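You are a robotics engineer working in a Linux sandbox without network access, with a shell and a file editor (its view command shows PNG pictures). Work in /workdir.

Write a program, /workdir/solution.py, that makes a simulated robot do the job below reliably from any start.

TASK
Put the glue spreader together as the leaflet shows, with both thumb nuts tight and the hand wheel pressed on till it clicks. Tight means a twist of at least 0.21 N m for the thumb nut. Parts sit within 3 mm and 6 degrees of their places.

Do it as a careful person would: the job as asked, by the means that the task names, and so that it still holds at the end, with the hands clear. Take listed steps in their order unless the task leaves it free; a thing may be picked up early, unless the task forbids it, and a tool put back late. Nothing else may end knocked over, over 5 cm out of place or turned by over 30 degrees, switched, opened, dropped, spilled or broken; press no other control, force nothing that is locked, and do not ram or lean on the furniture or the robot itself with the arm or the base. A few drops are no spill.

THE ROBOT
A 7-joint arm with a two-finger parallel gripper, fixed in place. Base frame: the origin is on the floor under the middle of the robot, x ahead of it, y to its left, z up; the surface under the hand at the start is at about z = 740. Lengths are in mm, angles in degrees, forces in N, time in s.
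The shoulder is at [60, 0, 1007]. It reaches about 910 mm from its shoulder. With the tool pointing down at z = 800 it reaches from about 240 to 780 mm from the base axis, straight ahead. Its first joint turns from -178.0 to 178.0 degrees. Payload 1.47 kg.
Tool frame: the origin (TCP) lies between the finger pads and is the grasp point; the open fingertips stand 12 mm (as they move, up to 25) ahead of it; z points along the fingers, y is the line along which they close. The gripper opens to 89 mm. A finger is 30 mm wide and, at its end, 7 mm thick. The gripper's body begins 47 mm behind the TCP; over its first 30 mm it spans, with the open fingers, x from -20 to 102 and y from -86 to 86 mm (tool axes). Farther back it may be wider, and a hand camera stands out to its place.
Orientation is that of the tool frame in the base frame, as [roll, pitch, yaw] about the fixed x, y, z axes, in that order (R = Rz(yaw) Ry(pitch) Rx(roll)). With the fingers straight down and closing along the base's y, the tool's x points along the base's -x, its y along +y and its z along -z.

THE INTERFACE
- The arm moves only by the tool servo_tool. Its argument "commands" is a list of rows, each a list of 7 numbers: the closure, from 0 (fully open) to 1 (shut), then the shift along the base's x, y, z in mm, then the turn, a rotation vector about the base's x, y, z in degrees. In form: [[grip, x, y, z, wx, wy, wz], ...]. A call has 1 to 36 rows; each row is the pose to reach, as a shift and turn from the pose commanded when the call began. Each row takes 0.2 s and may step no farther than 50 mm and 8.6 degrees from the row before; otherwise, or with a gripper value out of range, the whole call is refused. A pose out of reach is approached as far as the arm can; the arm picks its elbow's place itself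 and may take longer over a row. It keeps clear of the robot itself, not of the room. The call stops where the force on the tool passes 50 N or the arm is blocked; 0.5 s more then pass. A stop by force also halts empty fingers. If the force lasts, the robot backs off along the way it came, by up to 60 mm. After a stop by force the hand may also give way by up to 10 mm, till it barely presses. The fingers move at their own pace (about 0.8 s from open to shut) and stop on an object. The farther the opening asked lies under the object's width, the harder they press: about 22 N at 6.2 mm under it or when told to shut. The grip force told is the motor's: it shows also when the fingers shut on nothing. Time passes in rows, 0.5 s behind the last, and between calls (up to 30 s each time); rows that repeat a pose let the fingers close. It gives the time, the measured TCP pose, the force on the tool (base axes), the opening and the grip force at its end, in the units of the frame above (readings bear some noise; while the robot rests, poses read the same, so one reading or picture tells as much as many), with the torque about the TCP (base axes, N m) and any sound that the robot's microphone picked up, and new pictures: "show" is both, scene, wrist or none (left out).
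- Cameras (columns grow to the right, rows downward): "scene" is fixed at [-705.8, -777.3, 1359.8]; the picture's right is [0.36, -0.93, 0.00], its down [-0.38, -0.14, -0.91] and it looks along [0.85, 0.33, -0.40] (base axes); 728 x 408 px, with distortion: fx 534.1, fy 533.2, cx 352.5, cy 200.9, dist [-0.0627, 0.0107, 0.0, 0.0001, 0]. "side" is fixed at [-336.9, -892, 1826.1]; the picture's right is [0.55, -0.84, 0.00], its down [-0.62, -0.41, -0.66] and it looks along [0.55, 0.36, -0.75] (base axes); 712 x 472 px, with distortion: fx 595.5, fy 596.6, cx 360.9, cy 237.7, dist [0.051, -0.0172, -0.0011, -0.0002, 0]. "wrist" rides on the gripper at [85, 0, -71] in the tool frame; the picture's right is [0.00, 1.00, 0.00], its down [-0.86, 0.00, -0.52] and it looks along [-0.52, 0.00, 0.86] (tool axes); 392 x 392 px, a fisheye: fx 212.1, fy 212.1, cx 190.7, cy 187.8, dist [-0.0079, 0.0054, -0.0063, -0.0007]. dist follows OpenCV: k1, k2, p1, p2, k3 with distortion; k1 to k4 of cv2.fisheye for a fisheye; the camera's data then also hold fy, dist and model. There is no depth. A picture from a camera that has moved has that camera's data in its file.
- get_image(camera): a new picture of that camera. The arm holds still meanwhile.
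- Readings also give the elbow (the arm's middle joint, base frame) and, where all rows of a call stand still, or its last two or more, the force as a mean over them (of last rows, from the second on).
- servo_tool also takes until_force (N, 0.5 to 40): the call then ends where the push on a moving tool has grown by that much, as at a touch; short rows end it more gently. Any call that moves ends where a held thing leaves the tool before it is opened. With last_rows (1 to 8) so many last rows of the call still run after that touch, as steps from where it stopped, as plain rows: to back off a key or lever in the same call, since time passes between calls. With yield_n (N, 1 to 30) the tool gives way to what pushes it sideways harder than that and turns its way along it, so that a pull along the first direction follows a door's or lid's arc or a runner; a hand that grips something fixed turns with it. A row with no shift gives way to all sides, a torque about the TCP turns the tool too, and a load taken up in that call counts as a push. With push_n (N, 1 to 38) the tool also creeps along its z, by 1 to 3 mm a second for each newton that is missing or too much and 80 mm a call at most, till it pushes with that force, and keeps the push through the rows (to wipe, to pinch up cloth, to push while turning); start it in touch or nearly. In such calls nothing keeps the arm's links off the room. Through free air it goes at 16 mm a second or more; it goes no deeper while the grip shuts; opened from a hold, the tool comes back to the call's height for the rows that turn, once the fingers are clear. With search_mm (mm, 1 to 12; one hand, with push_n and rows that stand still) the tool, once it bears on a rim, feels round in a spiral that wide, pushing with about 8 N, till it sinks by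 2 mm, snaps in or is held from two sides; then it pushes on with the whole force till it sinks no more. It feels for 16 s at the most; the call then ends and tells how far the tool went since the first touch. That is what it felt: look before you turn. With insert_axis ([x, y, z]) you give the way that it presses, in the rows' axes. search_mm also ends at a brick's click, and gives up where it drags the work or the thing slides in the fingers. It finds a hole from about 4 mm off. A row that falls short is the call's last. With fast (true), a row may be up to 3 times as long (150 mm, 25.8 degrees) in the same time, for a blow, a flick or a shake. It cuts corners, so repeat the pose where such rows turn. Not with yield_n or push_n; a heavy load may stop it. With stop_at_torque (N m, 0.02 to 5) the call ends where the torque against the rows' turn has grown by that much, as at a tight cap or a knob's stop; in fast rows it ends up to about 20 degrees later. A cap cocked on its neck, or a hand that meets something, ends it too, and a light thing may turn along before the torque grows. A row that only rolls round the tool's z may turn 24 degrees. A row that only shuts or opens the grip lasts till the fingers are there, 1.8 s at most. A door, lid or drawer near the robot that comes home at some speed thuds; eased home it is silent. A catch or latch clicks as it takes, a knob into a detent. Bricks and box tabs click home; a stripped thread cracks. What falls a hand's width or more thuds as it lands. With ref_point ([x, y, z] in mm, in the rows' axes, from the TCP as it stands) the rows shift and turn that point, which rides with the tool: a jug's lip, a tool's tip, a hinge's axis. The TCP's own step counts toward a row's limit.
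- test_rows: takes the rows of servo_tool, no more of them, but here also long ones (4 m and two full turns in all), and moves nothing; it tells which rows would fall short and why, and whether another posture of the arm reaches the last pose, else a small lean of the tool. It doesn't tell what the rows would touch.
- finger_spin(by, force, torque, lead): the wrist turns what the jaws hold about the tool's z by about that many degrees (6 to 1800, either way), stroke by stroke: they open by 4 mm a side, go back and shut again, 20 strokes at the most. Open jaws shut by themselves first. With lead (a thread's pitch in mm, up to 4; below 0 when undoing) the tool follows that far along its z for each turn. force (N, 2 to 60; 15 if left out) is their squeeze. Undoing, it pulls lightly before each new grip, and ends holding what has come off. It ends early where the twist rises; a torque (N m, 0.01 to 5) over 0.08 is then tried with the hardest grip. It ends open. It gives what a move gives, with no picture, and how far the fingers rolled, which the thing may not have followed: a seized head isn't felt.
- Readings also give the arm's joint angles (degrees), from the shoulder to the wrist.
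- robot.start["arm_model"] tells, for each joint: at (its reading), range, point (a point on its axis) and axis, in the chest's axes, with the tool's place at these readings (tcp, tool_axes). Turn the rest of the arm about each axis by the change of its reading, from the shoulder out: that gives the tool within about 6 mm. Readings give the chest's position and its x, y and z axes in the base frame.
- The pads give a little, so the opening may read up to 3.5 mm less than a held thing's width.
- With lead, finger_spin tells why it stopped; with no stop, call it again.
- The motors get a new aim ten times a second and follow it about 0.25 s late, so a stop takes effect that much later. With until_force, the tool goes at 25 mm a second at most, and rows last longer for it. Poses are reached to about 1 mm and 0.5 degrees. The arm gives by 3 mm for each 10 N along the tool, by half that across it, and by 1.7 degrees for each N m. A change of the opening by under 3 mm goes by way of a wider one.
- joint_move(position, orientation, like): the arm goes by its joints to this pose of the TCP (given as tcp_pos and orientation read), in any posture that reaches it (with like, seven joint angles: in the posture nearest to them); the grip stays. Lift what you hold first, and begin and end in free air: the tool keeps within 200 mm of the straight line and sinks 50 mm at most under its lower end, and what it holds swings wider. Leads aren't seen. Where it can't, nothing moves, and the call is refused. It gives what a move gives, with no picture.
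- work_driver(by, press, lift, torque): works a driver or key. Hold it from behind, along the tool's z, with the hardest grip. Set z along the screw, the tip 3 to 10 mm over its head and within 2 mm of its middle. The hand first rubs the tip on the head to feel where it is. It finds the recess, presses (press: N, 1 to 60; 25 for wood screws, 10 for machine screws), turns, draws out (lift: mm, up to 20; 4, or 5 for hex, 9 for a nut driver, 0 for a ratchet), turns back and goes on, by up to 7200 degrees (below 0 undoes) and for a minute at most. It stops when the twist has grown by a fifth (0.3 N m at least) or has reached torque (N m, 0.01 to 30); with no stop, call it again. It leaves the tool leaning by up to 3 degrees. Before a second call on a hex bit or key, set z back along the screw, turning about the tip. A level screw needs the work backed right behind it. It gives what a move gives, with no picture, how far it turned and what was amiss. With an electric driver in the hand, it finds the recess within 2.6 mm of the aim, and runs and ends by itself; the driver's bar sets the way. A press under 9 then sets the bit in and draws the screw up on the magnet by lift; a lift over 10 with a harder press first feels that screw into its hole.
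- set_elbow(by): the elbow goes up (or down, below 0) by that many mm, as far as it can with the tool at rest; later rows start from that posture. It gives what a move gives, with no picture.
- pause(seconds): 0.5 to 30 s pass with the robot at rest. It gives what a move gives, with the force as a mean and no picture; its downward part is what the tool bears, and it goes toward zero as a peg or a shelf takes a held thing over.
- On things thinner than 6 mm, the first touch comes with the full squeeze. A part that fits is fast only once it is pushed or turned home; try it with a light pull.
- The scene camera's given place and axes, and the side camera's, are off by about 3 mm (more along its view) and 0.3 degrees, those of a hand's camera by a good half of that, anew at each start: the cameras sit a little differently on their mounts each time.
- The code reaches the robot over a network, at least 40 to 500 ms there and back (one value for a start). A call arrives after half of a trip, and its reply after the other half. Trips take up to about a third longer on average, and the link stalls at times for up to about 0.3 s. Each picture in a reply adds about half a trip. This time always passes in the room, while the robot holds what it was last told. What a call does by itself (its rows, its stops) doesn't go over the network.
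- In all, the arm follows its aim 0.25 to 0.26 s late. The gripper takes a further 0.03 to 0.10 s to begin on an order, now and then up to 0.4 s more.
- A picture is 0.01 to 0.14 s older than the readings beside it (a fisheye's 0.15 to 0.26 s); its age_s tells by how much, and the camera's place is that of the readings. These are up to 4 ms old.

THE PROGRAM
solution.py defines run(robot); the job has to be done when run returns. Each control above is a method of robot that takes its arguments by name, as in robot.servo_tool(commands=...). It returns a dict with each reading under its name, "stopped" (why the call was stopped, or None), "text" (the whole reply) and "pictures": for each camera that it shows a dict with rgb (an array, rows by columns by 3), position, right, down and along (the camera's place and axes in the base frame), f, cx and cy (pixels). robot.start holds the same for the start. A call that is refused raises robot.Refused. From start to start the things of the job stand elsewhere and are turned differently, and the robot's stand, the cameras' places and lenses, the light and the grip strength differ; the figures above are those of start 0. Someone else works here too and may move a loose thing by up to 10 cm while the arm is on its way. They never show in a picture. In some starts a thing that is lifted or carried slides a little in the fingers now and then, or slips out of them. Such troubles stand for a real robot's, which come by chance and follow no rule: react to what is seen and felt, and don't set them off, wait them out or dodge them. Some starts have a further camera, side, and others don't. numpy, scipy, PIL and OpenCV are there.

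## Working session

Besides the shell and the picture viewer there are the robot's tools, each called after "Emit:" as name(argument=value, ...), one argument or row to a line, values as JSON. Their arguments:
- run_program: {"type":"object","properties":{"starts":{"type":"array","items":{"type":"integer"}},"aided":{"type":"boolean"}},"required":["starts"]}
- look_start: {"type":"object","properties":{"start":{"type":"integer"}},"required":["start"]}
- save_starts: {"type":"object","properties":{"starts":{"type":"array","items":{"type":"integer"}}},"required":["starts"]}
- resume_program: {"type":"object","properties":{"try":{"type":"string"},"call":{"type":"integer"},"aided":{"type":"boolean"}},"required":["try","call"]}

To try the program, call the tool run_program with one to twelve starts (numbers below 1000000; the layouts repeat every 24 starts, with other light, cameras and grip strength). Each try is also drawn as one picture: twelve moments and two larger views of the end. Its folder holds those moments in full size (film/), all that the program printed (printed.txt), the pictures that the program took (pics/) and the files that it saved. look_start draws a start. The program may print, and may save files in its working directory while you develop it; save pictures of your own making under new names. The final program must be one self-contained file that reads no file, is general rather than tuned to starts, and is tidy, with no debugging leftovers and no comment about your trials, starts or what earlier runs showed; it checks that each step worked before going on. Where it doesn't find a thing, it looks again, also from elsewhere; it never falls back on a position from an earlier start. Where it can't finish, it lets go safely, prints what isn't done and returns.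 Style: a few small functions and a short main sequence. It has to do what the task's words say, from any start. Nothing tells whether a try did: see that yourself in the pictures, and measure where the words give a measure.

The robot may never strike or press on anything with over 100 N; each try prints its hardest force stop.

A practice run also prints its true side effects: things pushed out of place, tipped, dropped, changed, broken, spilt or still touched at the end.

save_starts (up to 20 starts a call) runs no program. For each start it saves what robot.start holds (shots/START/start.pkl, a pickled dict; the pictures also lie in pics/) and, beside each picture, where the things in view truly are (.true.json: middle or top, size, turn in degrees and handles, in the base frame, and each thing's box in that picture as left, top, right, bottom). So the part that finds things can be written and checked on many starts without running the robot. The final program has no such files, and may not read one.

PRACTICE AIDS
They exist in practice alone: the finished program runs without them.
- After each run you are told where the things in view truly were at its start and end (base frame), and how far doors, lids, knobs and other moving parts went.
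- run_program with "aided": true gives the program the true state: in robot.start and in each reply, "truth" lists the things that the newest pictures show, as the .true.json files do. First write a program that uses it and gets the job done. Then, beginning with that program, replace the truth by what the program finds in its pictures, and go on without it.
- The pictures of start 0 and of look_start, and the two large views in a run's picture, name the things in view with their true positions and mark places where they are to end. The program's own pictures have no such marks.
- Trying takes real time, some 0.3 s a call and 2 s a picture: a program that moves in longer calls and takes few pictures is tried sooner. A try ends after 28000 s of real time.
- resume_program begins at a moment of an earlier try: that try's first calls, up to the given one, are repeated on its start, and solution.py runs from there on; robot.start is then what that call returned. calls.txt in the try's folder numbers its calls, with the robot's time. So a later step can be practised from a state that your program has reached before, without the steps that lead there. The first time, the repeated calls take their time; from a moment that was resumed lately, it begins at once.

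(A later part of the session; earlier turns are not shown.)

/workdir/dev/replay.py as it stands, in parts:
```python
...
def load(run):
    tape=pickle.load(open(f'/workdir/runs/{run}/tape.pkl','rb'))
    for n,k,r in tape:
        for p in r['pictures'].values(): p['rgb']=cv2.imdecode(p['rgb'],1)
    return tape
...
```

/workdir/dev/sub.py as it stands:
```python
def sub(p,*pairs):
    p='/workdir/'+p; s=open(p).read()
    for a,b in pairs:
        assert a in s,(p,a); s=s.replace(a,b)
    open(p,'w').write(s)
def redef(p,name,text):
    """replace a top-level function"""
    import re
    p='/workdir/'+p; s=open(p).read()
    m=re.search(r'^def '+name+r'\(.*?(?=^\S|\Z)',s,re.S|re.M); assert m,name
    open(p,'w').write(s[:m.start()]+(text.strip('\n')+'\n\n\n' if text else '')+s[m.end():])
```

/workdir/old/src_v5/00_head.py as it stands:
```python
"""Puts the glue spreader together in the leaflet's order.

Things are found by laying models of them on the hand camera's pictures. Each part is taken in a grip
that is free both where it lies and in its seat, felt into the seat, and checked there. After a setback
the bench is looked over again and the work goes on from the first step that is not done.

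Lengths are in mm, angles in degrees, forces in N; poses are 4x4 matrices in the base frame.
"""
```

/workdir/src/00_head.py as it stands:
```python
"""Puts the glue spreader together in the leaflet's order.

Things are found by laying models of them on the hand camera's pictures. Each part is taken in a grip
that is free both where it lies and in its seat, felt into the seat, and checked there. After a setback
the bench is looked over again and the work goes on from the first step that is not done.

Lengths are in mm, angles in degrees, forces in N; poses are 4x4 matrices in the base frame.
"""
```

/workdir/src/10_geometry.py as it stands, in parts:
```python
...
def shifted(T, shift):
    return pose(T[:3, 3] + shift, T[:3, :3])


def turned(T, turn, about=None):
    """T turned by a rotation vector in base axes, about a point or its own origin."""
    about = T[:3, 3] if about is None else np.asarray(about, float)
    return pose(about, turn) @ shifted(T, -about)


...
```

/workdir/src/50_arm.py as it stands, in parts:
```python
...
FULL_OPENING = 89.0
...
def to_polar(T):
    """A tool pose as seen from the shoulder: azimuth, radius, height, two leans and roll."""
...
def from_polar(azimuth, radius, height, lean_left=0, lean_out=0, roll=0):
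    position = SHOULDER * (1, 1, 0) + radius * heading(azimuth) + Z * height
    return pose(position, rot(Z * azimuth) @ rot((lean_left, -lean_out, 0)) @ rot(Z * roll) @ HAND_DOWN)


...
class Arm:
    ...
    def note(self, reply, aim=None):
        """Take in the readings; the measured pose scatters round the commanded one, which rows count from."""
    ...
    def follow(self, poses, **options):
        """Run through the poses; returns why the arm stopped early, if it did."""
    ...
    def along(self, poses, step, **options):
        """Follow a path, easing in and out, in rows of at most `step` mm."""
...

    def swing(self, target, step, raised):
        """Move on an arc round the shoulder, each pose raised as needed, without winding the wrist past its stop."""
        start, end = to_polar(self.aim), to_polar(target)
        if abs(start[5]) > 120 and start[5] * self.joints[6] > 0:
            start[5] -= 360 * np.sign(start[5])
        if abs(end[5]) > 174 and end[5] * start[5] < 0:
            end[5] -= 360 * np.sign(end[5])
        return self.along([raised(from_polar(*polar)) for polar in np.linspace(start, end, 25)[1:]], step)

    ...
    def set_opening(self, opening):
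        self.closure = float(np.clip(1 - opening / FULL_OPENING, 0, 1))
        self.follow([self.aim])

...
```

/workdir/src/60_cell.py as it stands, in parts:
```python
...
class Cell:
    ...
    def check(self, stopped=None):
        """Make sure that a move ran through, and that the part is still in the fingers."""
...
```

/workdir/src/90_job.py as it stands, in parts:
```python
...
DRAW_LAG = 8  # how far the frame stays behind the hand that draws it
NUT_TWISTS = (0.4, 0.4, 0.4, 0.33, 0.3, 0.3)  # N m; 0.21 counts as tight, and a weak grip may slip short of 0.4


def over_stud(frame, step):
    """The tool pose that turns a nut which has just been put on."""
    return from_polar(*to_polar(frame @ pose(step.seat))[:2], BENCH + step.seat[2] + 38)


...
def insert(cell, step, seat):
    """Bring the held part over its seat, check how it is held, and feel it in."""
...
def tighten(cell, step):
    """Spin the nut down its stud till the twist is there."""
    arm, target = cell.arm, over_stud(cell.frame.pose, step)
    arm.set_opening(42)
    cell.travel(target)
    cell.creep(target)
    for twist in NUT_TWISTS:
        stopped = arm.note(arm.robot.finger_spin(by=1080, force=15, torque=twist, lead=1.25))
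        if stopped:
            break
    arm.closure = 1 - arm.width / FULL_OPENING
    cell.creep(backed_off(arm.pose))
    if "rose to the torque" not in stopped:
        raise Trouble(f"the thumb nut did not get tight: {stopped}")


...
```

View /workdir/runs/037_start162/film.png

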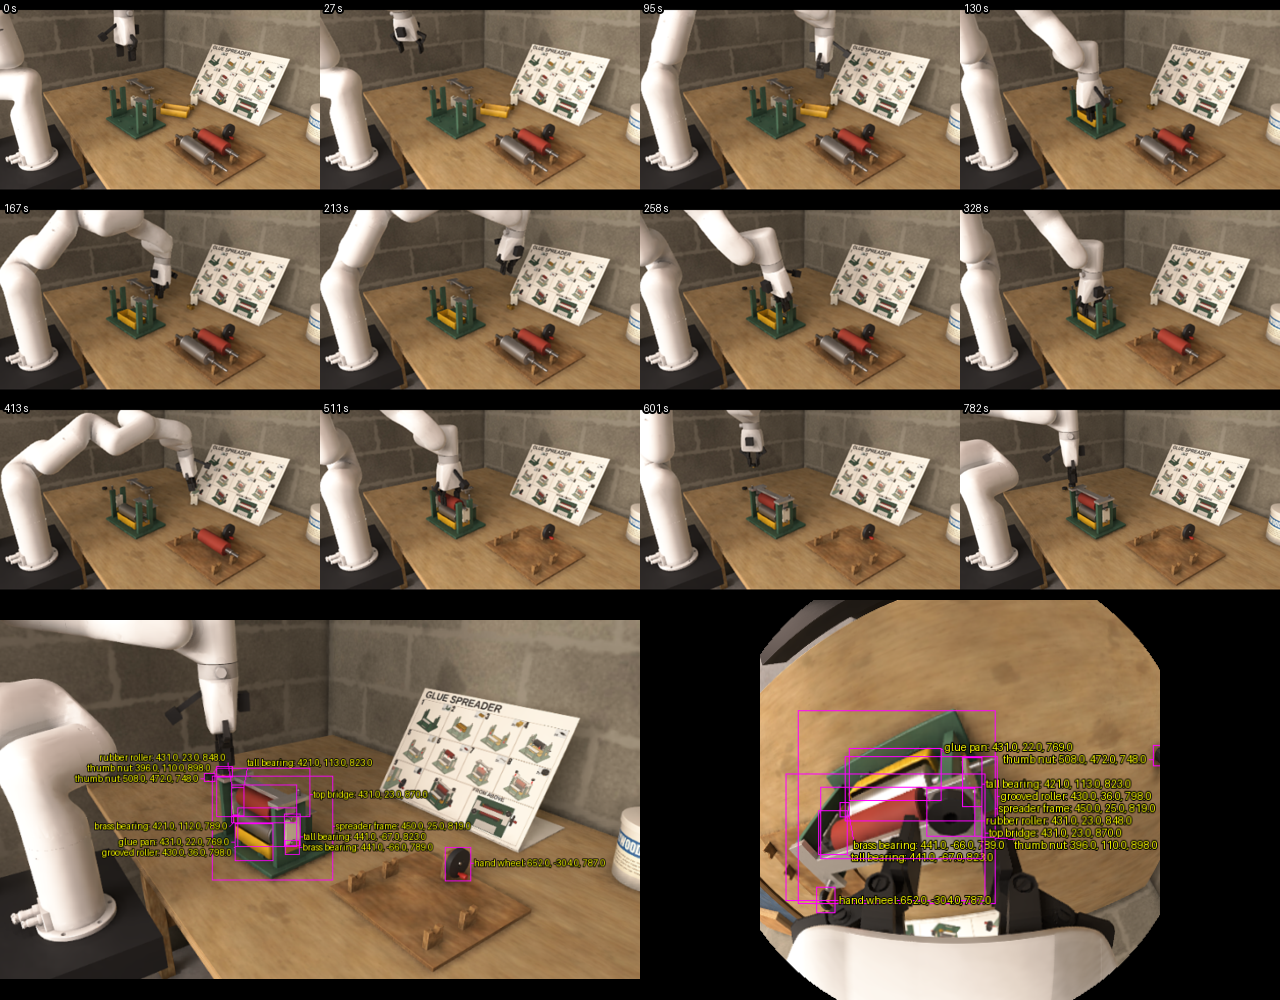

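```bash
cd /workdir && cat dev/joints.py; python3 dev/joints.py 037_start162 202 222; cat > dev/spins.py <<'EOF'
import sys,glob,pickle,numpy as np
sys.path.insert(0,'/workdir/dev')
from scipy.spatial.transform import Rotation
rows=[]
for d in sorted(sum((glob.glob(f'/workdir/runs/{a}*') for a in sys.argv[1:]),[])):
    try: tape=pickle.load(open(d+'/tape.pkl','rb'))
    except Exception: continue
    for i,(n,k,r) in enumerate(tape):
        if n=='finger_spin' and tape[i-1][0]!='finger_spin' and k['by']==1080 and tape[i-1][0]!='get_image':
            p=np.array(r['tcp_pos']); rad=np.hypot(p[0]-60,p[1]); j=i; out=[]
            while j<len(tape) and tape[j][0]=='finger_spin':
                q=tape[j][2]; out.append('%s/%s j7=%d'%(q.get('fingers rolled'),q.get('strokes'),q['joint angles'][6])+(' ROOM' if 'room' in q['text'] else '')); j+=1
            rows.append((rad,d.split('/')[-1],np.round(tape[i-1][2]['joint angles']).astype(int).tolist(),out))
for r in sorted(rows)[:22]: print('%.0f'%r[0],*r[1:])
print(len(rows))
EOF
python3 dev/spins.py 02 03
```

```text
import sys,glob,pickle,numpy as np
exec(''.join(open(f).read() for f in sorted(glob.glob('/workdir/src/*.py'))))
def rows(run):
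    for i,(n,k,r) in enumerate(pickle.load(open(f'/workdir/runs/{run}/tape.pkl','rb'))):
        if 'joint angles' in r and n not in('get_image','test_rows'):
            T=pose(r["tcp_pos"], Rotation.from_euler("xyz", r["orientation"], True).as_matrix())
            yield i,n,k,r,to_polar(T),np.array(r['joint angles'])
np.set_printoptions(suppress=True,precision=0,linewidth=200)
if __name__=='__main__':
    for i,n,k,r,p,j in rows(sys.argv[1]):
        if int(sys.argv[2])<=i<=int(sys.argv[3]): print(i,n[:5],p,j,'w',r['width'],'elbow',np.array(r['elbow']))
202 servo [ 32. 500. 956.   0.  -0.  17.] [  2.   7.  32. 111.  -4.  63. -14.] w 28.2 elbow [ 140.   28. 1291.]
203 servo [ 18. 354. 957.   0.   0. -12.] [ -8. -24.  24. 140.  11.  63.   2.] w 28.2 elbow [ -12.   35. 1295.]
205 servo [ 18. 354. 931.   0.  -0. -12.] [ -8. -22.  25. 143.  11.  58.   3.] w 28.2 elbow [  -2.   30. 1298.]
206 servo [ 18. 354. 931.   0.   0. -12.] [ -8. -22.  25. 143.  11.  58.   3.] w 28.2 elbow [  -2.   30. 1298.]
207 servo [ 18. 354. 931.   0.   0. -12.] [ -8. -22.  25. 143.  11.  58.   3.] w 28.2 elbow [  -2.   30. 1298.]
208 servo [ 18. 354. 924.   0.  -0. -12.] [ -8. -22.  25. 144.  11.  56.   3.] w 28.2 elbow [   1.   30. 1298.]
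209 servo [ 18. 354. 924.   0.   0. -12.] [ -8. -21.  25. 144.  11.  56.   3.] w 35.9 elbow [   1.   30. 1298.]
210 servo [ 18. 354. 967.   0.   0. -12.] [ -8. -24.  23. 139.  10.  64.   2.] w 35.9 elbow [ -13.   34. 1296.]
211 servo [ 18. 354. 967.   0.   0. -12.] [ -8. -24.  23. 139.  10.  64.   2.] w 42.0 elbow [ -13.   34. 1296.]
212 servo [ 18. 354. 950.  -0.  -0.   0.] [ -6. -23.  22. 141.  10.  61.  -8.] w 42.0 elbow [  -9.   27. 1296.]
213 servo [ 18. 353. 924.  -0.  -0.   0.] [ -5. -21.  22. 144.  10.  56.  -8.] w 42.0 elbow [   1.   26. 1298.]
214 finge [ 18. 354. 922.  -1.   0. -13.] [  1. -20.  17. 144.   6.  55.   8.] w 43.9 elbow [   7.   14. 1300.]
215 finge [ 18. 353. 922.  -0.   0. 144.] [-58. -54.  64. 140.  48.  76. 175.] w 29.3 elbow [ -18.  218. 1197.]
216 servo [ 18. 353. 922.  -0.   0. 144.] [-58. -54.  64. 140.  48.  76. 175.] w 29.3 elbow [ -18.  218. 1197.]
217 servo [ 18. 353. 922.  -0.   0. 144.] [-58. -54.  64. 140.  48.  76. 175.] w 36.2 elbow [ -18.  218. 1197.]
218 servo [ 18. 353. 922.  -0.   0. 144.] [-58. -54.  64. 140.  48.  76. 175.] w 36.2 elbow [ -18.  218. 1197.]
219 servo [ 18. 353. 922.  -0.   0. 144.] [-58. -54.  64. 140.  48.  76. 175.] w 36.2 elbow [ -18.  218. 1197.]
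220 servo [ 18. 353. 922.  -0.   0. 144.] [-58. -54.  64. 140.  48.  76. 175.] w 36.2 elbow [ -18.  218. 1197.]
221 servo [ 18. 353. 922.  -0.   0. 144.] [-58. -54.  64. 140.  48.  76. 175.] w 36.2 elbow [ -18.  218. 1197.]
222 servo [ 18. 353. 922.  -0.   0. 144.] [-58. -54.  64. 140.  48.  76. 175.] w 36.2 elbow [ -18.  218. 1197.]
289 022_start55 [13, -35, 12, 155, 8, 60, -7] ['1080.0/7 j7=159', '911.0/6 j7=168', '184.0/4 j7=24']
290 024_start79 [16, -34, 9, 154, 6, 60, -5] ['1080.0/7 j7=158', '910.0/6 j7=169', '184.0/4 j7=30']
291 034_start151 [12, -35, 14, 154, 9, 60, -8] ['1080.0/7 j7=158', '910.0/6 j7=166', '183.0/4 j7=27']
294 024_start76 [-37, -39, 34, 153, 23, 63, -20] ['960.0/6 j7=54', '1020.0/6 j7=168', '222.0/4 j7=8']
313 022_start52 [-18, -30, 16, 151, 10, 58, -8] ['870.0/5 j7=146', '740.0/5 j7=163', '582.0/6 j7=-8']
322 024_start92 [-5, -26, 1, 149, 0, 57, 0] ['729.0/5 j7=12', '719.0/5 j7=10', '724.0/5 j7=13', '1.0/2 j7=16']
354 037_start162 [-5, -21, 22, 144, 10, 56, -8] ['915.0/6 j7=8', '190.0/5 j7=175 ROOM']
354 028_start138 [-17, -23, 33, 144, 15, 57, -12] ['741.0/6 j7=145', '550.0/7 j7=156', '420.0/7 j7=153', '506.0/5 j7=83']
358 034_start149 [25, -19, 3, 143, 1, 55, -1] ['1080.0/7 j7=167', '910.0/6 j7=175', '184.0/4 j7=30']
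370 026_start100 [3, -16, -3, 141, -1, 55, 1] ['1060.0/7 j7=153', '900.0/6 j7=154', '248.0/4 j7=-7']
371 034_start154 [-3, -16, 8, 141, 3, 55, -2] ['1080.0/7 j7=166', '920.0/6 j7=175', '148.0/3 j7=139']
371 035_start154 [3, -16, 2, 141, 1, 55, 0] ['1080.0/7 j7=166', '920.0/6 j7=175', '183.0/4 j7=26']
372 026_start106 [7, -16, -2, 141, 0, 55, 0] ['1060.0/7 j7=155', '900.0/6 j7=155', '223.0/5 j7=-15']
373 034_start148 [2, -16, -2, 140, -1, 55, 0] ['1060.0/7 j7=155', '900.0/6 j7=155', '248.0/4 j7=1']
379 028_start140 [-2, -14, -1, 139, 0, 55, 0] ['1060.0/7 j7=155', '900.0/6 j7=155', '222.0/4 j7=-19']
381 037_start164 [-25, -15, 21, 139, 6, 55, -5] ['1080.0/7 j7=168', '920.0/6 j7=175', '148.0/3 j7=135']
381 026_start116 [29, -16, -31, 139, -10, 56, 8] ['1050.0/7 j7=148', '910.0/6 j7=157', '219.0/4 j7=-27']
400 034_start149 [-4, -10, 4, 136, 1, 55, 0] ['1060.0/7 j7=157', '900.0/6 j7=158', '248.0/5 j7=-4']
410 034_start150 [26, -8, -12, 133, -2, 55, 2] ['1050.0/7 j7=147', '910.0/6 j7=157', '223.0/4 j7=-18']
411 028_start138 [-14, -8, 5, 133, 1, 55, 0] ['1060.0/7 j7=159', '890.0/6 j7=149', '222.0/4 j7=-28']
419 037_start163 [-6, -7, 5, 132, 1, 55, -1] ['1060.0/7 j7=159', '890.0/6 j7=150', '215.0/4 j7=-29']
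421 024_start73 [29, -6, -6, 131, -1, 55, 0] ['1050.0/7 j7=148', '900.0/6 j7=149', '247.0/4 j7=0']
115
```

```bash
cd /workdir && sed -n 210,218p runs/037_start162/calls.txt | cut -c1-200; cat > solution.py <<'EOF'
import numpy as np
def show(tag, r):
    print(tag, r['t'], r['tcp_pos'], r['orientation'], np.round(r['joint angles']).astype(int).tolist(), 'elbow', r['elbow'], 'w', r['width'], '|', r['stopped'], '|', [l for l in r['text'].split('\n') if 'reach' in l or 'rolled' in l or 'elbow' in l.lower() and not l.startswith('elbow')])
def run(robot):
    show('start', robot.start)
    show('up', robot.servo_tool(commands=[[0.53,0,0,0,0,0,0]]))
    show('elbow', robot.set_elbow(by=150))
    show('elbow', robot.set_elbow(by=150))
    show('up', robot.servo_tool(commands=[[0.53,0,0,z,0,0,0] for z in (5,10,15,20)]))
    show('down', robot.servo_tool(commands=[[0.53,0,0,-z,0,0,0] for z in (5,10,15,20)]))
    for k in range(3):
        r=robot.finger_spin(by=1080, force=15, torque=0.4, lead=1.25); show('spin', r)
        show('elbow', robot.set_elbow(by=150))
        if r['stopped']: break
EOF
```

```text
210 618.6 s servo_tool
211 619.9 s servo_tool
212 621.9 s servo_tool
213 624.7 s servo_tool
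214 692.0 s finger_spin
215 721.0 s finger_spin
216 723.0 s servo_tool
217 724.3 s servo_tool
218 725.7 s servo_tool
```

Emit:
resume_program(
  try="037_start162",
  call=216,
  aided=true,
)

```text
start 162: the program ran to its end; ended at 631 s after 7 calls; force stops 0; side effects: none; picture: runs/038_start162/film.png
truly, at the start (base frame, mm): spreader frame middle [450.0, 25.0, 819.0], turned 96.0 degrees; glue pan middle [646.0, -3.0, 756.0], turned 124.0 degrees; brass bearing middle [740.0, -5.0, 749.0], turned 176.0 degrees; tall bearing middle [793.0, 25.0, 765.0], turned 33.0 degrees; brass bearing middle [656.0, 140.0, 749.0], turned -86.0 degrees; tall bearing middle [538.0, 177.0, 765.0], turned -156.0 degrees; grooved roller middle [488.0, -313.0, 779.0], turned 179.0 degrees; rubber roller middle [568.0, -302.0, 779.0], turned 179.0 degrees; top bridge middle [687.0, 378.0, 755.0], turned 88.0 degrees; thumb nut middle [483.0, 266.0, 748.0], turned -150.0 degrees; thumb nut middle [508.0, 472.0, 748.0], turned -144.0 degrees; hand wheel middle [652.0, -304.0, 787.0], turned 106.0 degrees
truly, at the end (base frame, mm): spreader frame middle [450.0, 25.0, 819.0], turned 96.0 degrees; glue pan middle [431.0, 22.0, 769.0], turned 97.0 degrees; brass bearing middle [441.0, -67.0, 789.0], turned 96.0 degrees; tall bearing middle [793.0, 25.0, 765.0], turned 33.0 degrees; brass bearing middle [421.0, 113.0, 789.0], turned -83.0 degrees; tall bearing middle [538.0, 177.0, 765.0], turned -156.0 degrees; grooved roller middle [488.0, -313.0, 779.0], turned 179.0 degrees; rubber roller middle [568.0, -302.0, 779.0], turned 179.0 degrees; top bridge middle [687.0, 378.0, 755.0], turned 88.0 degrees; thumb nut middle [483.0, 266.0,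 748.0], turned -150.0 degrees; thumb nut middle [508.0, 472.0, 748.0], turned -144.0 degrees; hand wheel middle [652.0, -304.0, 787.0], turned 106.0 degrees
start 619.4 [382.4, 109.2, 1015.4] [179.8, 0.0, 18.0] [22, -27, -3, 134, -2, 72, 2] elbow [-18.4, -36.9, 1293.9] w 28.6 | None | []
up 620.7 [382.5, 109.2, 1015.2] [179.8, 0.0, 18.0] [22, -27, -3, 134, -2, 72, 2] elbow [-17.1, -32.7, 1290.6] w 42.0 | None | []
elbow 622.1 [382.5, 109.2, 1015.3] [179.8, 0.0, 18.0] [22, -27, -3, 134, -2, 72, 2] elbow [-17.1, -32.7, 1290.6] w 42.0 | None | ['out of reach, approached as far as the arm can: row 1']
elbow 623.4 [382.5, 109.2, 1015.3] [179.8, 0.0, 18.0] [22, -27, -3, 134, -2, 72, 2] elbow [-17.1, -32.7, 1290.6] w 42.0 | None | ['out of reach, approached as far as the arm can: row 1']
up 625.1 [384.5, 108.5, 1036.7] [179.9, 0.0, 18.0] [22, -27, -3, 131, -1, 76, 2] elbow [-17.1, -32.7, 1290.6] w 42.0 | None | []
down 626.8 [384.3, 109.9, 1016.9] [179.8, 0.1, 18.0] [22, -26, -3, 134, -1, 73, 2] elbow [-16.9, -34.5, 1293.4] w 42.0 | None | []
spin 629.6 [384.2, 109.8, 1016.8] [179.8, 0.0, 18.0] [22, -26, -3, 134, -1, 72, 2] elbow [-17.8, -35.1, 1291.7] w 0.0 | the jaws are shut, and hold nothing | ['fingers rolled: 0.0']
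elbow 630.8 [384.2, 109.9, 1016.8] [179.8, 0.0, 18.0] [22, -26, -3, 134, -1, 72, 2] elbow [-17.8, -35.1, 1291.7] w 0.0 | None | ['out of reach, approached as far as the arm can: row 1']
```

```bash
cd /workdir && cat src/00_head.py src/10_geometry.py src/50_arm.py > solution.py && cat >> solution.py <<'EOF'
def run(robot):
    arm=Arm(robot)
    def show(tag):
        r=arm.reply
        print(tag, round(r['t']), to_polar(arm.pose).round().astype(int).tolist(), np.round(r['joint angles']).astype(int).tolist(), 'elbow z', round(r['elbow'][2]), *[l[46:] for l in r['text'].split('\n') if 'reach' in l])
    def jm(T,like):
        a=Rotation.from_matrix(T[:3,:3]).as_euler('xyz',True)
        try: arm.note(robot.joint_move(position=T[:3,3].tolist(),orientation=a.tolist(),like=like),T)
        except robot.Refused as e: print('refused',e)
    def roll(to):
        p=to_polar(arm.aim)
        arm.follow([from_polar(*p[:5],r) for r in np.linspace(p[5],to,12)[1:]])
    az=50
    for j3,radius in ((22,354),(40,354),(0,354),(-25,354),(0,322),(25,322)):
        print('--- j3',j3,'radius',radius)
        jm(from_polar(az,radius,1000),[az-j3,-21,j3,144,j3/2,56,-8]); arm.along([from_polar(az,radius,922)],30); show('begin')
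        for k in range(2):
            roll(172); show(' roll+')
            if k==0: roll(0); show(' back')
        arm.along([shifted(arm.aim,45*Z)],5); show(' lift')
        arm.note(robot.set_elbow(by=200)); show(' elbow')
        arm.along([shifted(arm.aim,45*Z)],5); show(' lift')
        roll(0); show(' back')
EOF
```

```text
(no output)
```

Emit:
run_program(
  starts=[162],
  aided=true,
)

```text
start 162: the program ran to its end; ended at 153 s after 54 calls; force stops 0; side effects: none; picture: runs/039_start162/film.png
truly, at the start (base frame, mm): spreader frame middle [450.0, 25.0, 819.0], turned 96.0 degrees; glue pan middle [646.0, -3.0, 756.0], turned 124.0 degrees; brass bearing middle [740.0, -5.0, 749.0], turned 176.0 degrees; tall bearing middle [793.0, 25.0, 765.0], turned 33.0 degrees; brass bearing middle [656.0, 140.0, 749.0], turned -86.0 degrees; tall bearing middle [538.0, 177.0, 765.0], turned -156.0 degrees; grooved roller middle [488.0, -313.0, 779.0], turned 179.0 degrees; rubber roller middle [568.0, -302.0, 779.0], turned 179.0 degrees; top bridge middle [687.0, 378.0, 755.0], turned 88.0 degrees; thumb nut middle [483.0, 266.0, 748.0], turned -150.0 degrees; thumb nut middle [508.0, 472.0, 748.0], turned -144.0 degrees; hand wheel middle [652.0, -304.0, 787.0], turned 106.0 degrees
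truly, at the end (base frame, mm): spreader frame middle [450.0, 25.0, 819.0], turned 96.0 degrees; glue pan middle [646.0, -3.0, 756.0], turned 124.0 degrees; brass bearing middle [740.0, -5.0, 749.0], turned 176.0 degrees; tall bearing middle [793.0, 25.0, 765.0], turned 33.0 degrees; brass bearing middle [656.0, 140.0, 749.0], turned -86.0 degrees; tall bearing middle [538.0, 177.0, 765.0], turned -156.0 degrees; grooved roller middle [488.0, -313.0, 779.0], turned 179.0 degrees; rubber roller middle [568.0, -302.0, 779.0], turned 179.0 degrees; top bridge middle [687.0, 378.0, 755.0], turned 88.0 degrees; thumb nut middle [483.0, 266.0, 748.0], turned -150.0 degrees; thumb nut middle [508.0, 472.0, 748.0], turned -144.0 degrees; hand wheel middle [652.0, -304.0, 787.0], turned 106.0 degrees
, -19, 3, 144, 1, 55, -1] elbow z 1298
 roll+ 66 [50, 354, 922, 0, 0, 173] [75, -21, -24, 144, -10, 56, -164] elbow z 1297
 lift 69 [50, 354, 968, 0, 0, 172] [75, -24, -22, 139, -10, 64, -163] elbow z 1292
 elbow 71 [50, 354, 967, 0, 0, 172] [75, -24, -22, 139, -10, 64, -163] elbow z 1292 : row 1
 lift 74 [50, 353, 1012, 0, 0, 172] [75, -26, -21, 133, -10, 72, -163] elbow z 1290
 back 78 [50, 355, 1012, 0, 0, 0] [43, -24, 6, 133, 2, 71, -2] elbow z 1297
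--- j3 -25 radius 354
begin 82 [50, 355, 922, 0, 0, 0] [69, -20, -18, 144, -8, 55, 6] elbow z 1301
 roll+ 85 [50, 354, 922, 0, 0, 172] [101, -29, -47, 143, -24, 60, -152] elbow z 1277
 back 88 [50, 354, 922, 0, 0, 0] [69, -20, -18, 144, -7, 56, 6] elbow z 1302
 roll+ 91 [50, 354, 922, 0, 0, 172] [100, -29, -47, 143, -24, 60, -152] elbow z 1281
 lift 95 [50, 354, 967, 0, 0, 172] [99, -32, -43, 138, -23, 68, -152] elbow z 1277
 elbow 96 [50, 354, 967, 0, 0, 172] [80, -25, -27, 139, -13, 65, -161] elbow z 1292 : row 1
 lift 100 [50, 354, 1013, 0, 0, 172] [80, -27, -25, 132, -12, 72, -161] elbow z 1290
 back 103 [50, 354, 1012, 0, 0, 0] [48, -24, 2, 133, 1, 71, 0] elbow z 1295
--- j3 0 radius 322
begin 107 [50, 322, 923, 0, 0, 0] [50, -26, 0, 150, 0, 57, 0] elbow z 1294
 roll+ 110 [50, 322, 922, 0, 0, 172] [82, -30, -30, 149, -17, 59, -158] elbow z 1283
 back 113 [50, 322, 922, 0, 0, 0] [49, -26, 1, 150, 1, 57, 0] elbow z 1294
 roll+ 116 [50, 322, 922, 0, 0, 172] [82, -30, -30, 149, -17, 59, -158] elbow z 1284
 lift 120 [50, 321, 968, 0, 0, 172] [83, -34, -28, 144, -17, 68, -157] elbow z 1274
 elbow 121 [50, 322, 967, 0, 0, 172] [74, -32, -21, 144, -12, 66, -162] elbow z 1284 : row 1
 lift 125 [50, 322, 1012, 0, 0, 172] [74, -33, -19, 138, -11, 74, -161] elbow z 1280
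 back 128 [50, 322, 1012, 0, 0, 0] [36, -32, 11, 138, 6, 73, -6] elbow z 1282
--- j3 25 radius 322
begin 131 [50, 321, 922, 0, 0, 0] [36, -27, 13, 150, 7, 57, -6] elbow z 1292
 roll+ 135 [50, 321, 922, 0, 0, 172] [67, -28, -16, 150, -9, 57, -165] elbow z 1287
 back 138 [50, 322, 922, 0, 0, 0] [36, -27, 13, 150, 7, 57, -6] elbow z 1293
 roll+ 141 [50, 322, 922, 0, 0, 172] [66, -27, -16, 150, -8, 57, -165] elbow z 1293
 lift 145 [50, 321, 966, 0, 0, 172] [67, -30, -14, 144, -8, 65, -165] elbow z 1289
 elbow 146 [50, 321, 966, 0, 0, 172] [67, -30, -14, 144, -8, 65, -165] elbow z 1289 : row 1
 lift 149 [50, 322, 1012, 0, 0, 172] [68, -32, -15, 138, -8, 74, -164] elbow z 1282
 back 152 [50, 322, 1012, 0, 0, 0] [31, -32, 15, 138, 8, 74, -8] elbow z 1283
```

```bash
cd /workdir && python3 - <<'EOF'
s=open('solution.py').read()
i=s.index("    az=50")
s=s[:i]+'''    az=50
    def to(a,b): arm.follow([from_polar(az,radius,922,0,0,r) for r in np.linspace(a,b,14)[1:]])
    for j3,radius in ((22,354),(0,354),(0,322)):
        print('--- j3',j3,'radius',radius)
        jm(from_polar(az,radius,1000),[az-j3,-21,j3,144,j3/2,56,-8]); arm.along([from_polar(az,radius,922)],30); show('begin')
        to(0,-170); show(' roll')
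        to(-170,-220); show(' roll')
        arm.along([shifted(arm.aim,45*Z)],5); show(' lift')
        arm.note(robot.set_elbow(by=200)); show(' elbow')
        arm.along([shifted(arm.aim,45*Z)],5); show(' lift')
        arm.follow([turned(arm.aim,Z*a*(-1)) for a in (0,)]); 
        arm.follow([turned(arm.aim,Z*a) for a in (10,20,30,40)]); show(' rollback')
'''
open('solution.py','w').write(s)
EOF
head -20 runs/039_start162/printed.txt
```

```text
--- j3 22 radius 354
begin 6 [50, 354, 921, 0, 0, 0] [40, -19, 9, 144, 4, 55, -4] elbow z 1302
 roll+ 9 [50, 354, 922, 0, 0, 172] [64, -20, -13, 144, -6, 55, -168] elbow z 1298
 back 13 [50, 354, 922, 0, 0, 0] [39, -20, 11, 144, 4, 55, -3] elbow z 1301
 roll+ 16 [50, 353, 923, 0, 0, 172] [65, -20, -14, 144, -6, 56, -167] elbow z 1298
 lift 19 [50, 354, 967, 0, 0, 172] [65, -23, -13, 139, -6, 64, -167] elbow z 1295
 elbow 21 [50, 354, 966, 0, 0, 172] [65, -23, -14, 139, -6, 64, -167] elbow z 1295 : row 1
 lift 24 [50, 355, 1012, 0, 0, 172] [65, -25, -13, 133, -6, 71, -167] elbow z 1295
 back 27 [50, 354, 1012, 0, 0, 0] [36, -25, 12, 133, 6, 71, -5] elbow z 1294
--- j3 40 radius 354
begin 31 [50, 355, 922, 0, 0, 0] [20, -21, 28, 144, 12, 56, -10] elbow z 1294
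 roll+ 34 [50, 355, 922, 0, 0, 172] [48, -19, 2, 144, 1, 55, -173] elbow z 1302
 back 37 [50, 354, 922, 0, 0, 0] [21, -22, 28, 144, 12, 56, -10] elbow z 1296
 roll+ 40 [50, 354, 922, 0, 0, 172] [48, -19, 2, 144, 1, 55, -173] elbow z 1304
 lift 44 [50, 353, 968, 0, 0, 172] [48, -22, 2, 139, 1, 64, -173] elbow z 1299
 elbow 45 [50, 353, 967, 0, 0, 172] [48, -22, 2, 139, 1, 64, -173] elbow z 1299 : row 1
 lift 49 [50, 354, 1012, 0, 0, 172] [48, -24, 2, 133, 1, 71, -172] elbow z 1297
 back 52 [50, 353, 1012, 0, 0, 0] [16, -28, 28, 133, 14, 73, -13] elbow z 1286
--- j3 0 radius 354
begin 56 [50, 354, 921, 0, 0, 0] [48, -19, 2, 144, 1, 55, 0] elbow z 1301
```

Emit:
run_program(
  starts=[162],
  aided=true,
)

```text
start 162: the program ran to its end; ended at 61 s after 27 calls; force stops 0; side effects: none; picture: runs/040_start162/film.png
truly, at the start (base frame, mm): spreader frame middle [450.0, 25.0, 819.0], turned 96.0 degrees; glue pan middle [646.0, -3.0, 756.0], turned 124.0 degrees; brass bearing middle [740.0, -5.0, 749.0], turned 176.0 degrees; tall bearing middle [793.0, 25.0, 765.0], turned 33.0 degrees; brass bearing middle [656.0, 140.0, 749.0], turned -86.0 degrees; tall bearing middle [538.0, 177.0, 765.0], turned -156.0 degrees; grooved roller middle [488.0, -313.0, 779.0], turned 179.0 degrees; rubber roller middle [568.0, -302.0, 779.0], turned 179.0 degrees; top bridge middle [687.0, 378.0, 755.0], turned 88.0 degrees; thumb nut middle [483.0, 266.0, 748.0], turned -150.0 degrees; thumb nut middle [508.0, 472.0, 748.0], turned -144.0 degrees; hand wheel middle [652.0, -304.0, 787.0], turned 106.0 degrees
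truly, at the end (base frame, mm): spreader frame middle [450.0, 25.0, 819.0], turned 96.0 degrees; glue pan middle [646.0, -3.0, 756.0], turned 124.0 degrees; brass bearing middle [740.0, -5.0, 749.0], turned 176.0 degrees; tall bearing middle [793.0, 25.0, 765.0], turned 33.0 degrees; brass bearing middle [656.0, 140.0, 749.0], turned -86.0 degrees; tall bearing middle [538.0, 177.0, 765.0], turned -156.0 degrees; grooved roller middle [488.0, -313.0, 779.0], turned 179.0 degrees; rubber roller middle [568.0, -302.0, 779.0], turned 179.0 degrees; top bridge middle [687.0, 378.0, 755.0], turned 88.0 degrees; thumb nut middle [483.0, 266.0, 748.0], turned -150.0 degrees; thumb nut middle [508.0, 472.0, 748.0], turned -144.0 degrees; hand wheel middle [652.0, -304.0, 787.0], turned 106.0 degrees
 -19, 9, 144, 4, 55, -4] elbow z 1302
 roll 10 [50, 354, 923, 0, 0, -170] [11, -24, 37, 144, 17, 57, 156] elbow z 1289
 roll 13 [50, 354, 921, 0, 0, 150] [-21, -45, 62, 141, 42, 70, 175] elbow z 1234 : row 12 (row 12: the arm would meet the robot's body; short by 0.0 mm and 6.0 degrees)
 lift 14 [50, 354, 921, 0, 0, 150] [-21, -45, 62, 141, 42, 70, 175] elbow z 1231 : row 2 (row 2: the arm would meet the robot's body; short by 4.0 mm and 0.0 degrees)
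 elbow 16 [50, 354, 921, 0, 0, 150] [-21, -45, 62, 141, 42, 70, 175] elbow z 1231 : row 1
 lift 17 [50, 354, 921, 0, 0, 150] [-21, -45, 62, 141, 42, 70, 175] elbow z 1231 : row 2 (row 2: the arm would meet the robot's body; short by 4.0 mm and 0.0 degrees)
 rollback 20 [50, 354, 922, 0, 0, -170] [-14, -37, 58, 142, 34, 65, 141] elbow z 1258
--- j3 0 radius 354
begin 26 [50, 355, 922, 0, 0, 0] [48, -19, 2, 144, 1, 55, 0] elbow z 1301
 roll 30 [50, 355, 922, 0, 0, -170] [22, -22, 27, 144, 11, 56, 161] elbow z 1296
 roll 33 [50, 354, 922, 0, 0, 151] [-20, -44, 62, 141, 41, 69, 176] elbow z 1235 : row 11 (row 11: the arm would meet the robot's body; short by 0.0 mm and 3.0 degrees)
 lift 34 [50, 354, 923, 0, 0, 151] [-20, -44, 62, 141, 41, 69, 176] elbow z 1235 : row 3 (row 3: the arm would meet the robot's body; short by 6.0 mm and 0.0 degrees)
 elbow 36 [50, 354, 923, 0, 0, 151] [-20, -44, 62, 141, 41, 69, 176] elbow z 1235 : row 1
 lift 37 [50, 354, 925, 0, 0, 151] [-20, -44, 61, 141, 41, 70, 176] elbow z 1235 : row 3 (row 3: the arm would meet the robot's body; short by 7.0 mm and 0.0 degrees)
 rollback 40 [50, 354, 925, 0, 0, -169] [-13, -37, 56, 142, 33, 65, 141] elbow z 1262
--- j3 0 radius 322
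begin 46 [50, 322, 922, 0, 0, 0] [50, -26, 0, 150, 0, 56, 0] elbow z 1294
 roll 50 [50, 322, 921, 0, 0, -170] [18, -30, 30, 149, 17, 58, 156] elbow z 1281
 roll 53 [50, 322, 922, 0, 0, 155] [-6, -42, 51, 148, 34, 66, 175] elbow z 1245 : row 10 (row 10: the arm would meet the robot's body; short by 0.0 mm and 4.0 degrees)
 lift 55 [50, 322, 924, 0, 0, 155] [-6, -42, 50, 147, 34, 67, 175] elbow z 1247 : row 3 (row 3: the arm would meet the robot's body; short by 6.0 mm and 0.0 degrees)
 elbow 56 [50, 322, 924, 0, 0, 155] [-6, -42, 50, 147, 34, 67, 175] elbow z 1247 : row 1
 lift 57 [50, 322, 924, 0, 0, 155] [-6, -42, 50, 147, 34, 67, 175] elbow z 1247 : row 2 (row 2: the arm would meet the robot's body; short by 4.0 mm and 0.0 degrees)
 rollback 60 [50, 323, 924, 0, 0, -165] [2, -37, 44, 148, 28, 63, 141] elbow z 1266
```

```bash
cd /workdir && python3 - <<'EOF'
import sys; sys.path.insert(0,'dev')
from sub import sub
sub('src/90_job.py',
 ('''NUT_TWISTS = (0.4, 0.4, 0.4, 0.33, 0.3, 0.3)  # N m; 0.21 counts as tight, and a weak grip may slip short of 0.4
''','''NUT_TWISTS = (0.4, 0.4, 0.4, 0.33, 0.3, 0.3)  # N m; 0.21 counts as tight, and a weak grip may slip short of 0.4
STROKE_START = 80  # the roll from which strokes keep the wrist off its stop and the camera off the upper arm
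'''),
 ('''BENCH + step.seat[2] + 38)''','''BENCH + step.seat[2] + 38, roll=STROKE_START)'''),
 ('''        if stopped:
            break
    arm.closure = 1 - arm.width / FULL_OPENING
''','''        arm.set_opening(42)
        cell.check(arm.swing(from_polar(*to_polar(arm.pose)[:3], roll=STROKE_START), 5))
        if stopped and "no room" not in stopped:
            break
'''))
sub('src/50_arm.py',("def swing(self, target, step, raised):","def swing(self, target, step, raised=lambda T: T):"))
EOF
cat src/00_head.py src/10_geometry.py src/50_arm.py > solution.py && cat >> solution.py <<'EOF'
def run(robot):
    arm=Arm(robot)
    def show(tag):
        r=arm.reply
        print(tag, round(r['t']), to_polar(arm.pose).round().astype(int).tolist(), np.round(r['joint angles']).astype(int).tolist(), *[l[46:90] for l in r['text'].split('\n') if 'reach' in l])
    def jm(T,like):
        a=Rotation.from_matrix(T[:3,:3]).as_euler('xyz',True)
        try: arm.note(robot.joint_move(position=T[:3,3].tolist(),orientation=a.tolist(),like=like),T)
        except robot.Refused as e: print('refused',e)
    az=50
    def to(a,b): arm.follow([from_polar(az,radius,922,0,0,r) for r in np.linspace(a,b,14)[1:]])
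    for j3,radius,s in ((22,354,1),(0,322,1),(0,290,1),(0,400,1),(0,354,-1)):
        print('--- j3',j3,'radius',radius)
        jm(from_polar(az,radius,1000),[az-j3,-21,j3,144,j3/2,56,-8]); arm.along([from_polar(az,radius,922)],30)
        to(0,-170*s); to(-170*s,-230*s); show(' roll')
        arm.set_opening(42); show(' open')
        arm.swing(from_polar(*to_polar(arm.pose)[:3], roll=80), 5); show(' back')
        arm.along([shifted(arm.aim,45*Z)],5); show(' lift')
EOF
```

```text
(no output)
```

Emit:
run_program(
  starts=[162],
  aided=true,
)

```text
start 162: the program ran to its end; ended at 132 s after 39 calls; force stops 0; side effects: none; picture: runs/041_start162/film.png
truly, at the start (base frame, mm): spreader frame middle [450.0, 25.0, 819.0], turned 96.0 degrees; glue pan middle [646.0, -3.0, 756.0], turned 124.0 degrees; brass bearing middle [740.0, -5.0, 749.0], turned 176.0 degrees; tall bearing middle [793.0, 25.0, 765.0], turned 33.0 degrees; brass bearing middle [656.0, 140.0, 749.0], turned -86.0 degrees; tall bearing middle [538.0, 177.0, 765.0], turned -156.0 degrees; grooved roller middle [488.0, -313.0, 779.0], turned 179.0 degrees; rubber roller middle [568.0, -302.0, 779.0], turned 179.0 degrees; top bridge middle [687.0, 378.0, 755.0], turned 88.0 degrees; thumb nut middle [483.0, 266.0, 748.0], turned -150.0 degrees; thumb nut middle [508.0, 472.0, 748.0], turned -144.0 degrees; hand wheel middle [652.0, -304.0, 787.0], turned 106.0 degrees
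truly, at the end (base frame, mm): spreader frame middle [450.0, 25.0, 819.0], turned 96.0 degrees; glue pan middle [646.0, -3.0, 756.0], turned 124.0 degrees; brass bearing middle [740.0, -5.0, 749.0], turned 176.0 degrees; tall bearing middle [793.0, 25.0, 765.0], turned 33.0 degrees; brass bearing middle [656.0, 140.0, 749.0], turned -86.0 degrees; tall bearing middle [538.0, 177.0, 765.0], turned -156.0 degrees; grooved roller middle [488.0, -313.0, 779.0], turned 179.0 degrees; rubber roller middle [568.0, -302.0, 779.0], turned 179.0 degrees; top bridge middle [687.0, 378.0, 755.0], turned 88.0 degrees; thumb nut middle [483.0, 266.0, 748.0], turned -150.0 degrees; thumb nut middle [508.0, 472.0, 748.0], turned -144.0 degrees; hand wheel middle [652.0, -304.0, 787.0], turned 106.0 degrees
--- j3 22 radius 354
 roll 13 [50, 354, 921, 0, 0, 150] [-20, -45, 62, 141, 41, 70, 175] : row 10 (row 10: the arm would meet the rob
 open 14 [50, 354, 921, 0, 0, 150] [-20, -45, 62, 141, 41, 70, 175]
 back 25 [50, 354, 922, 0, 0, 80] [34, -20, 15, 144, 6, 55, -85]
 lift 28 [50, 353, 967, 0, 0, 80] [34, -23, 14, 139, 6, 64, -85]
--- j3 0 radius 322
 roll 40 [50, 322, 922, 0, 0, 155] [-6, -42, 51, 148, 34, 66, 175] : row 9 (row 9: the arm would meet the robot
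 open 41 [50, 322, 922, 0, 0, 155] [-6, -42, 51, 148, 34, 66, 175]
 back 51 [50, 322, 922, 0, 0, 80] [49, -26, 1, 150, 0, 56, -80]
 lift 55 [50, 322, 967, 0, 0, 80] [49, -29, 1, 144, 0, 65, -80]
--- j3 0 radius 290
 roll 66 [50, 290, 922, 0, 0, 157] [2, -46, 43, 153, 32, 68, 175] : row 8 (row 8: the arm would meet the robot
 open 67 [50, 290, 922, 0, 0, 157] [2, -46, 43, 153, 32, 68, 175]
 back 77 [50, 290, 923, 0, 0, 80] [60, -35, -10, 155, -6, 59, -75]
 lift 81 [50, 291, 967, 0, 0, 80] [60, -37, -9, 149, -6, 68, -75]
--- j3 0 radius 400
 roll 93 [50, 400, 922, 0, 0, 147] [-36, -49, 73, 132, 48, 75, 175] : row 11 (row 11: the arm would meet the rob
 open 94 [50, 400, 922, 0, 0, 147] [-36, -49, 72, 132, 48, 75, 175]
 back 104 [50, 401, 922, 0, 0, 80] [12, -12, 36, 135, 9, 55, -87]
 lift 108 [50, 401, 968, 0, 0, 79] [10, -17, 37, 130, 11, 63, -88]
--- j3 0 radius 354
 roll 121 [50, 355, 922, 0, 0, -130] [143, -85, -63, 137, -66, 104, -175]
 open 122 [50, 354, 922, 0, 0, -130] [143, -85, -63, 137, -66, 104, -175]
 back 128 [50, 354, 922, 0, 0, 80] [130, -59, -66, 139, -52, 82, -36]
 lift 131 [50, 353, 967, 0, 0, 80] [130, -59, -60, 135, -48, 87, -38]
```

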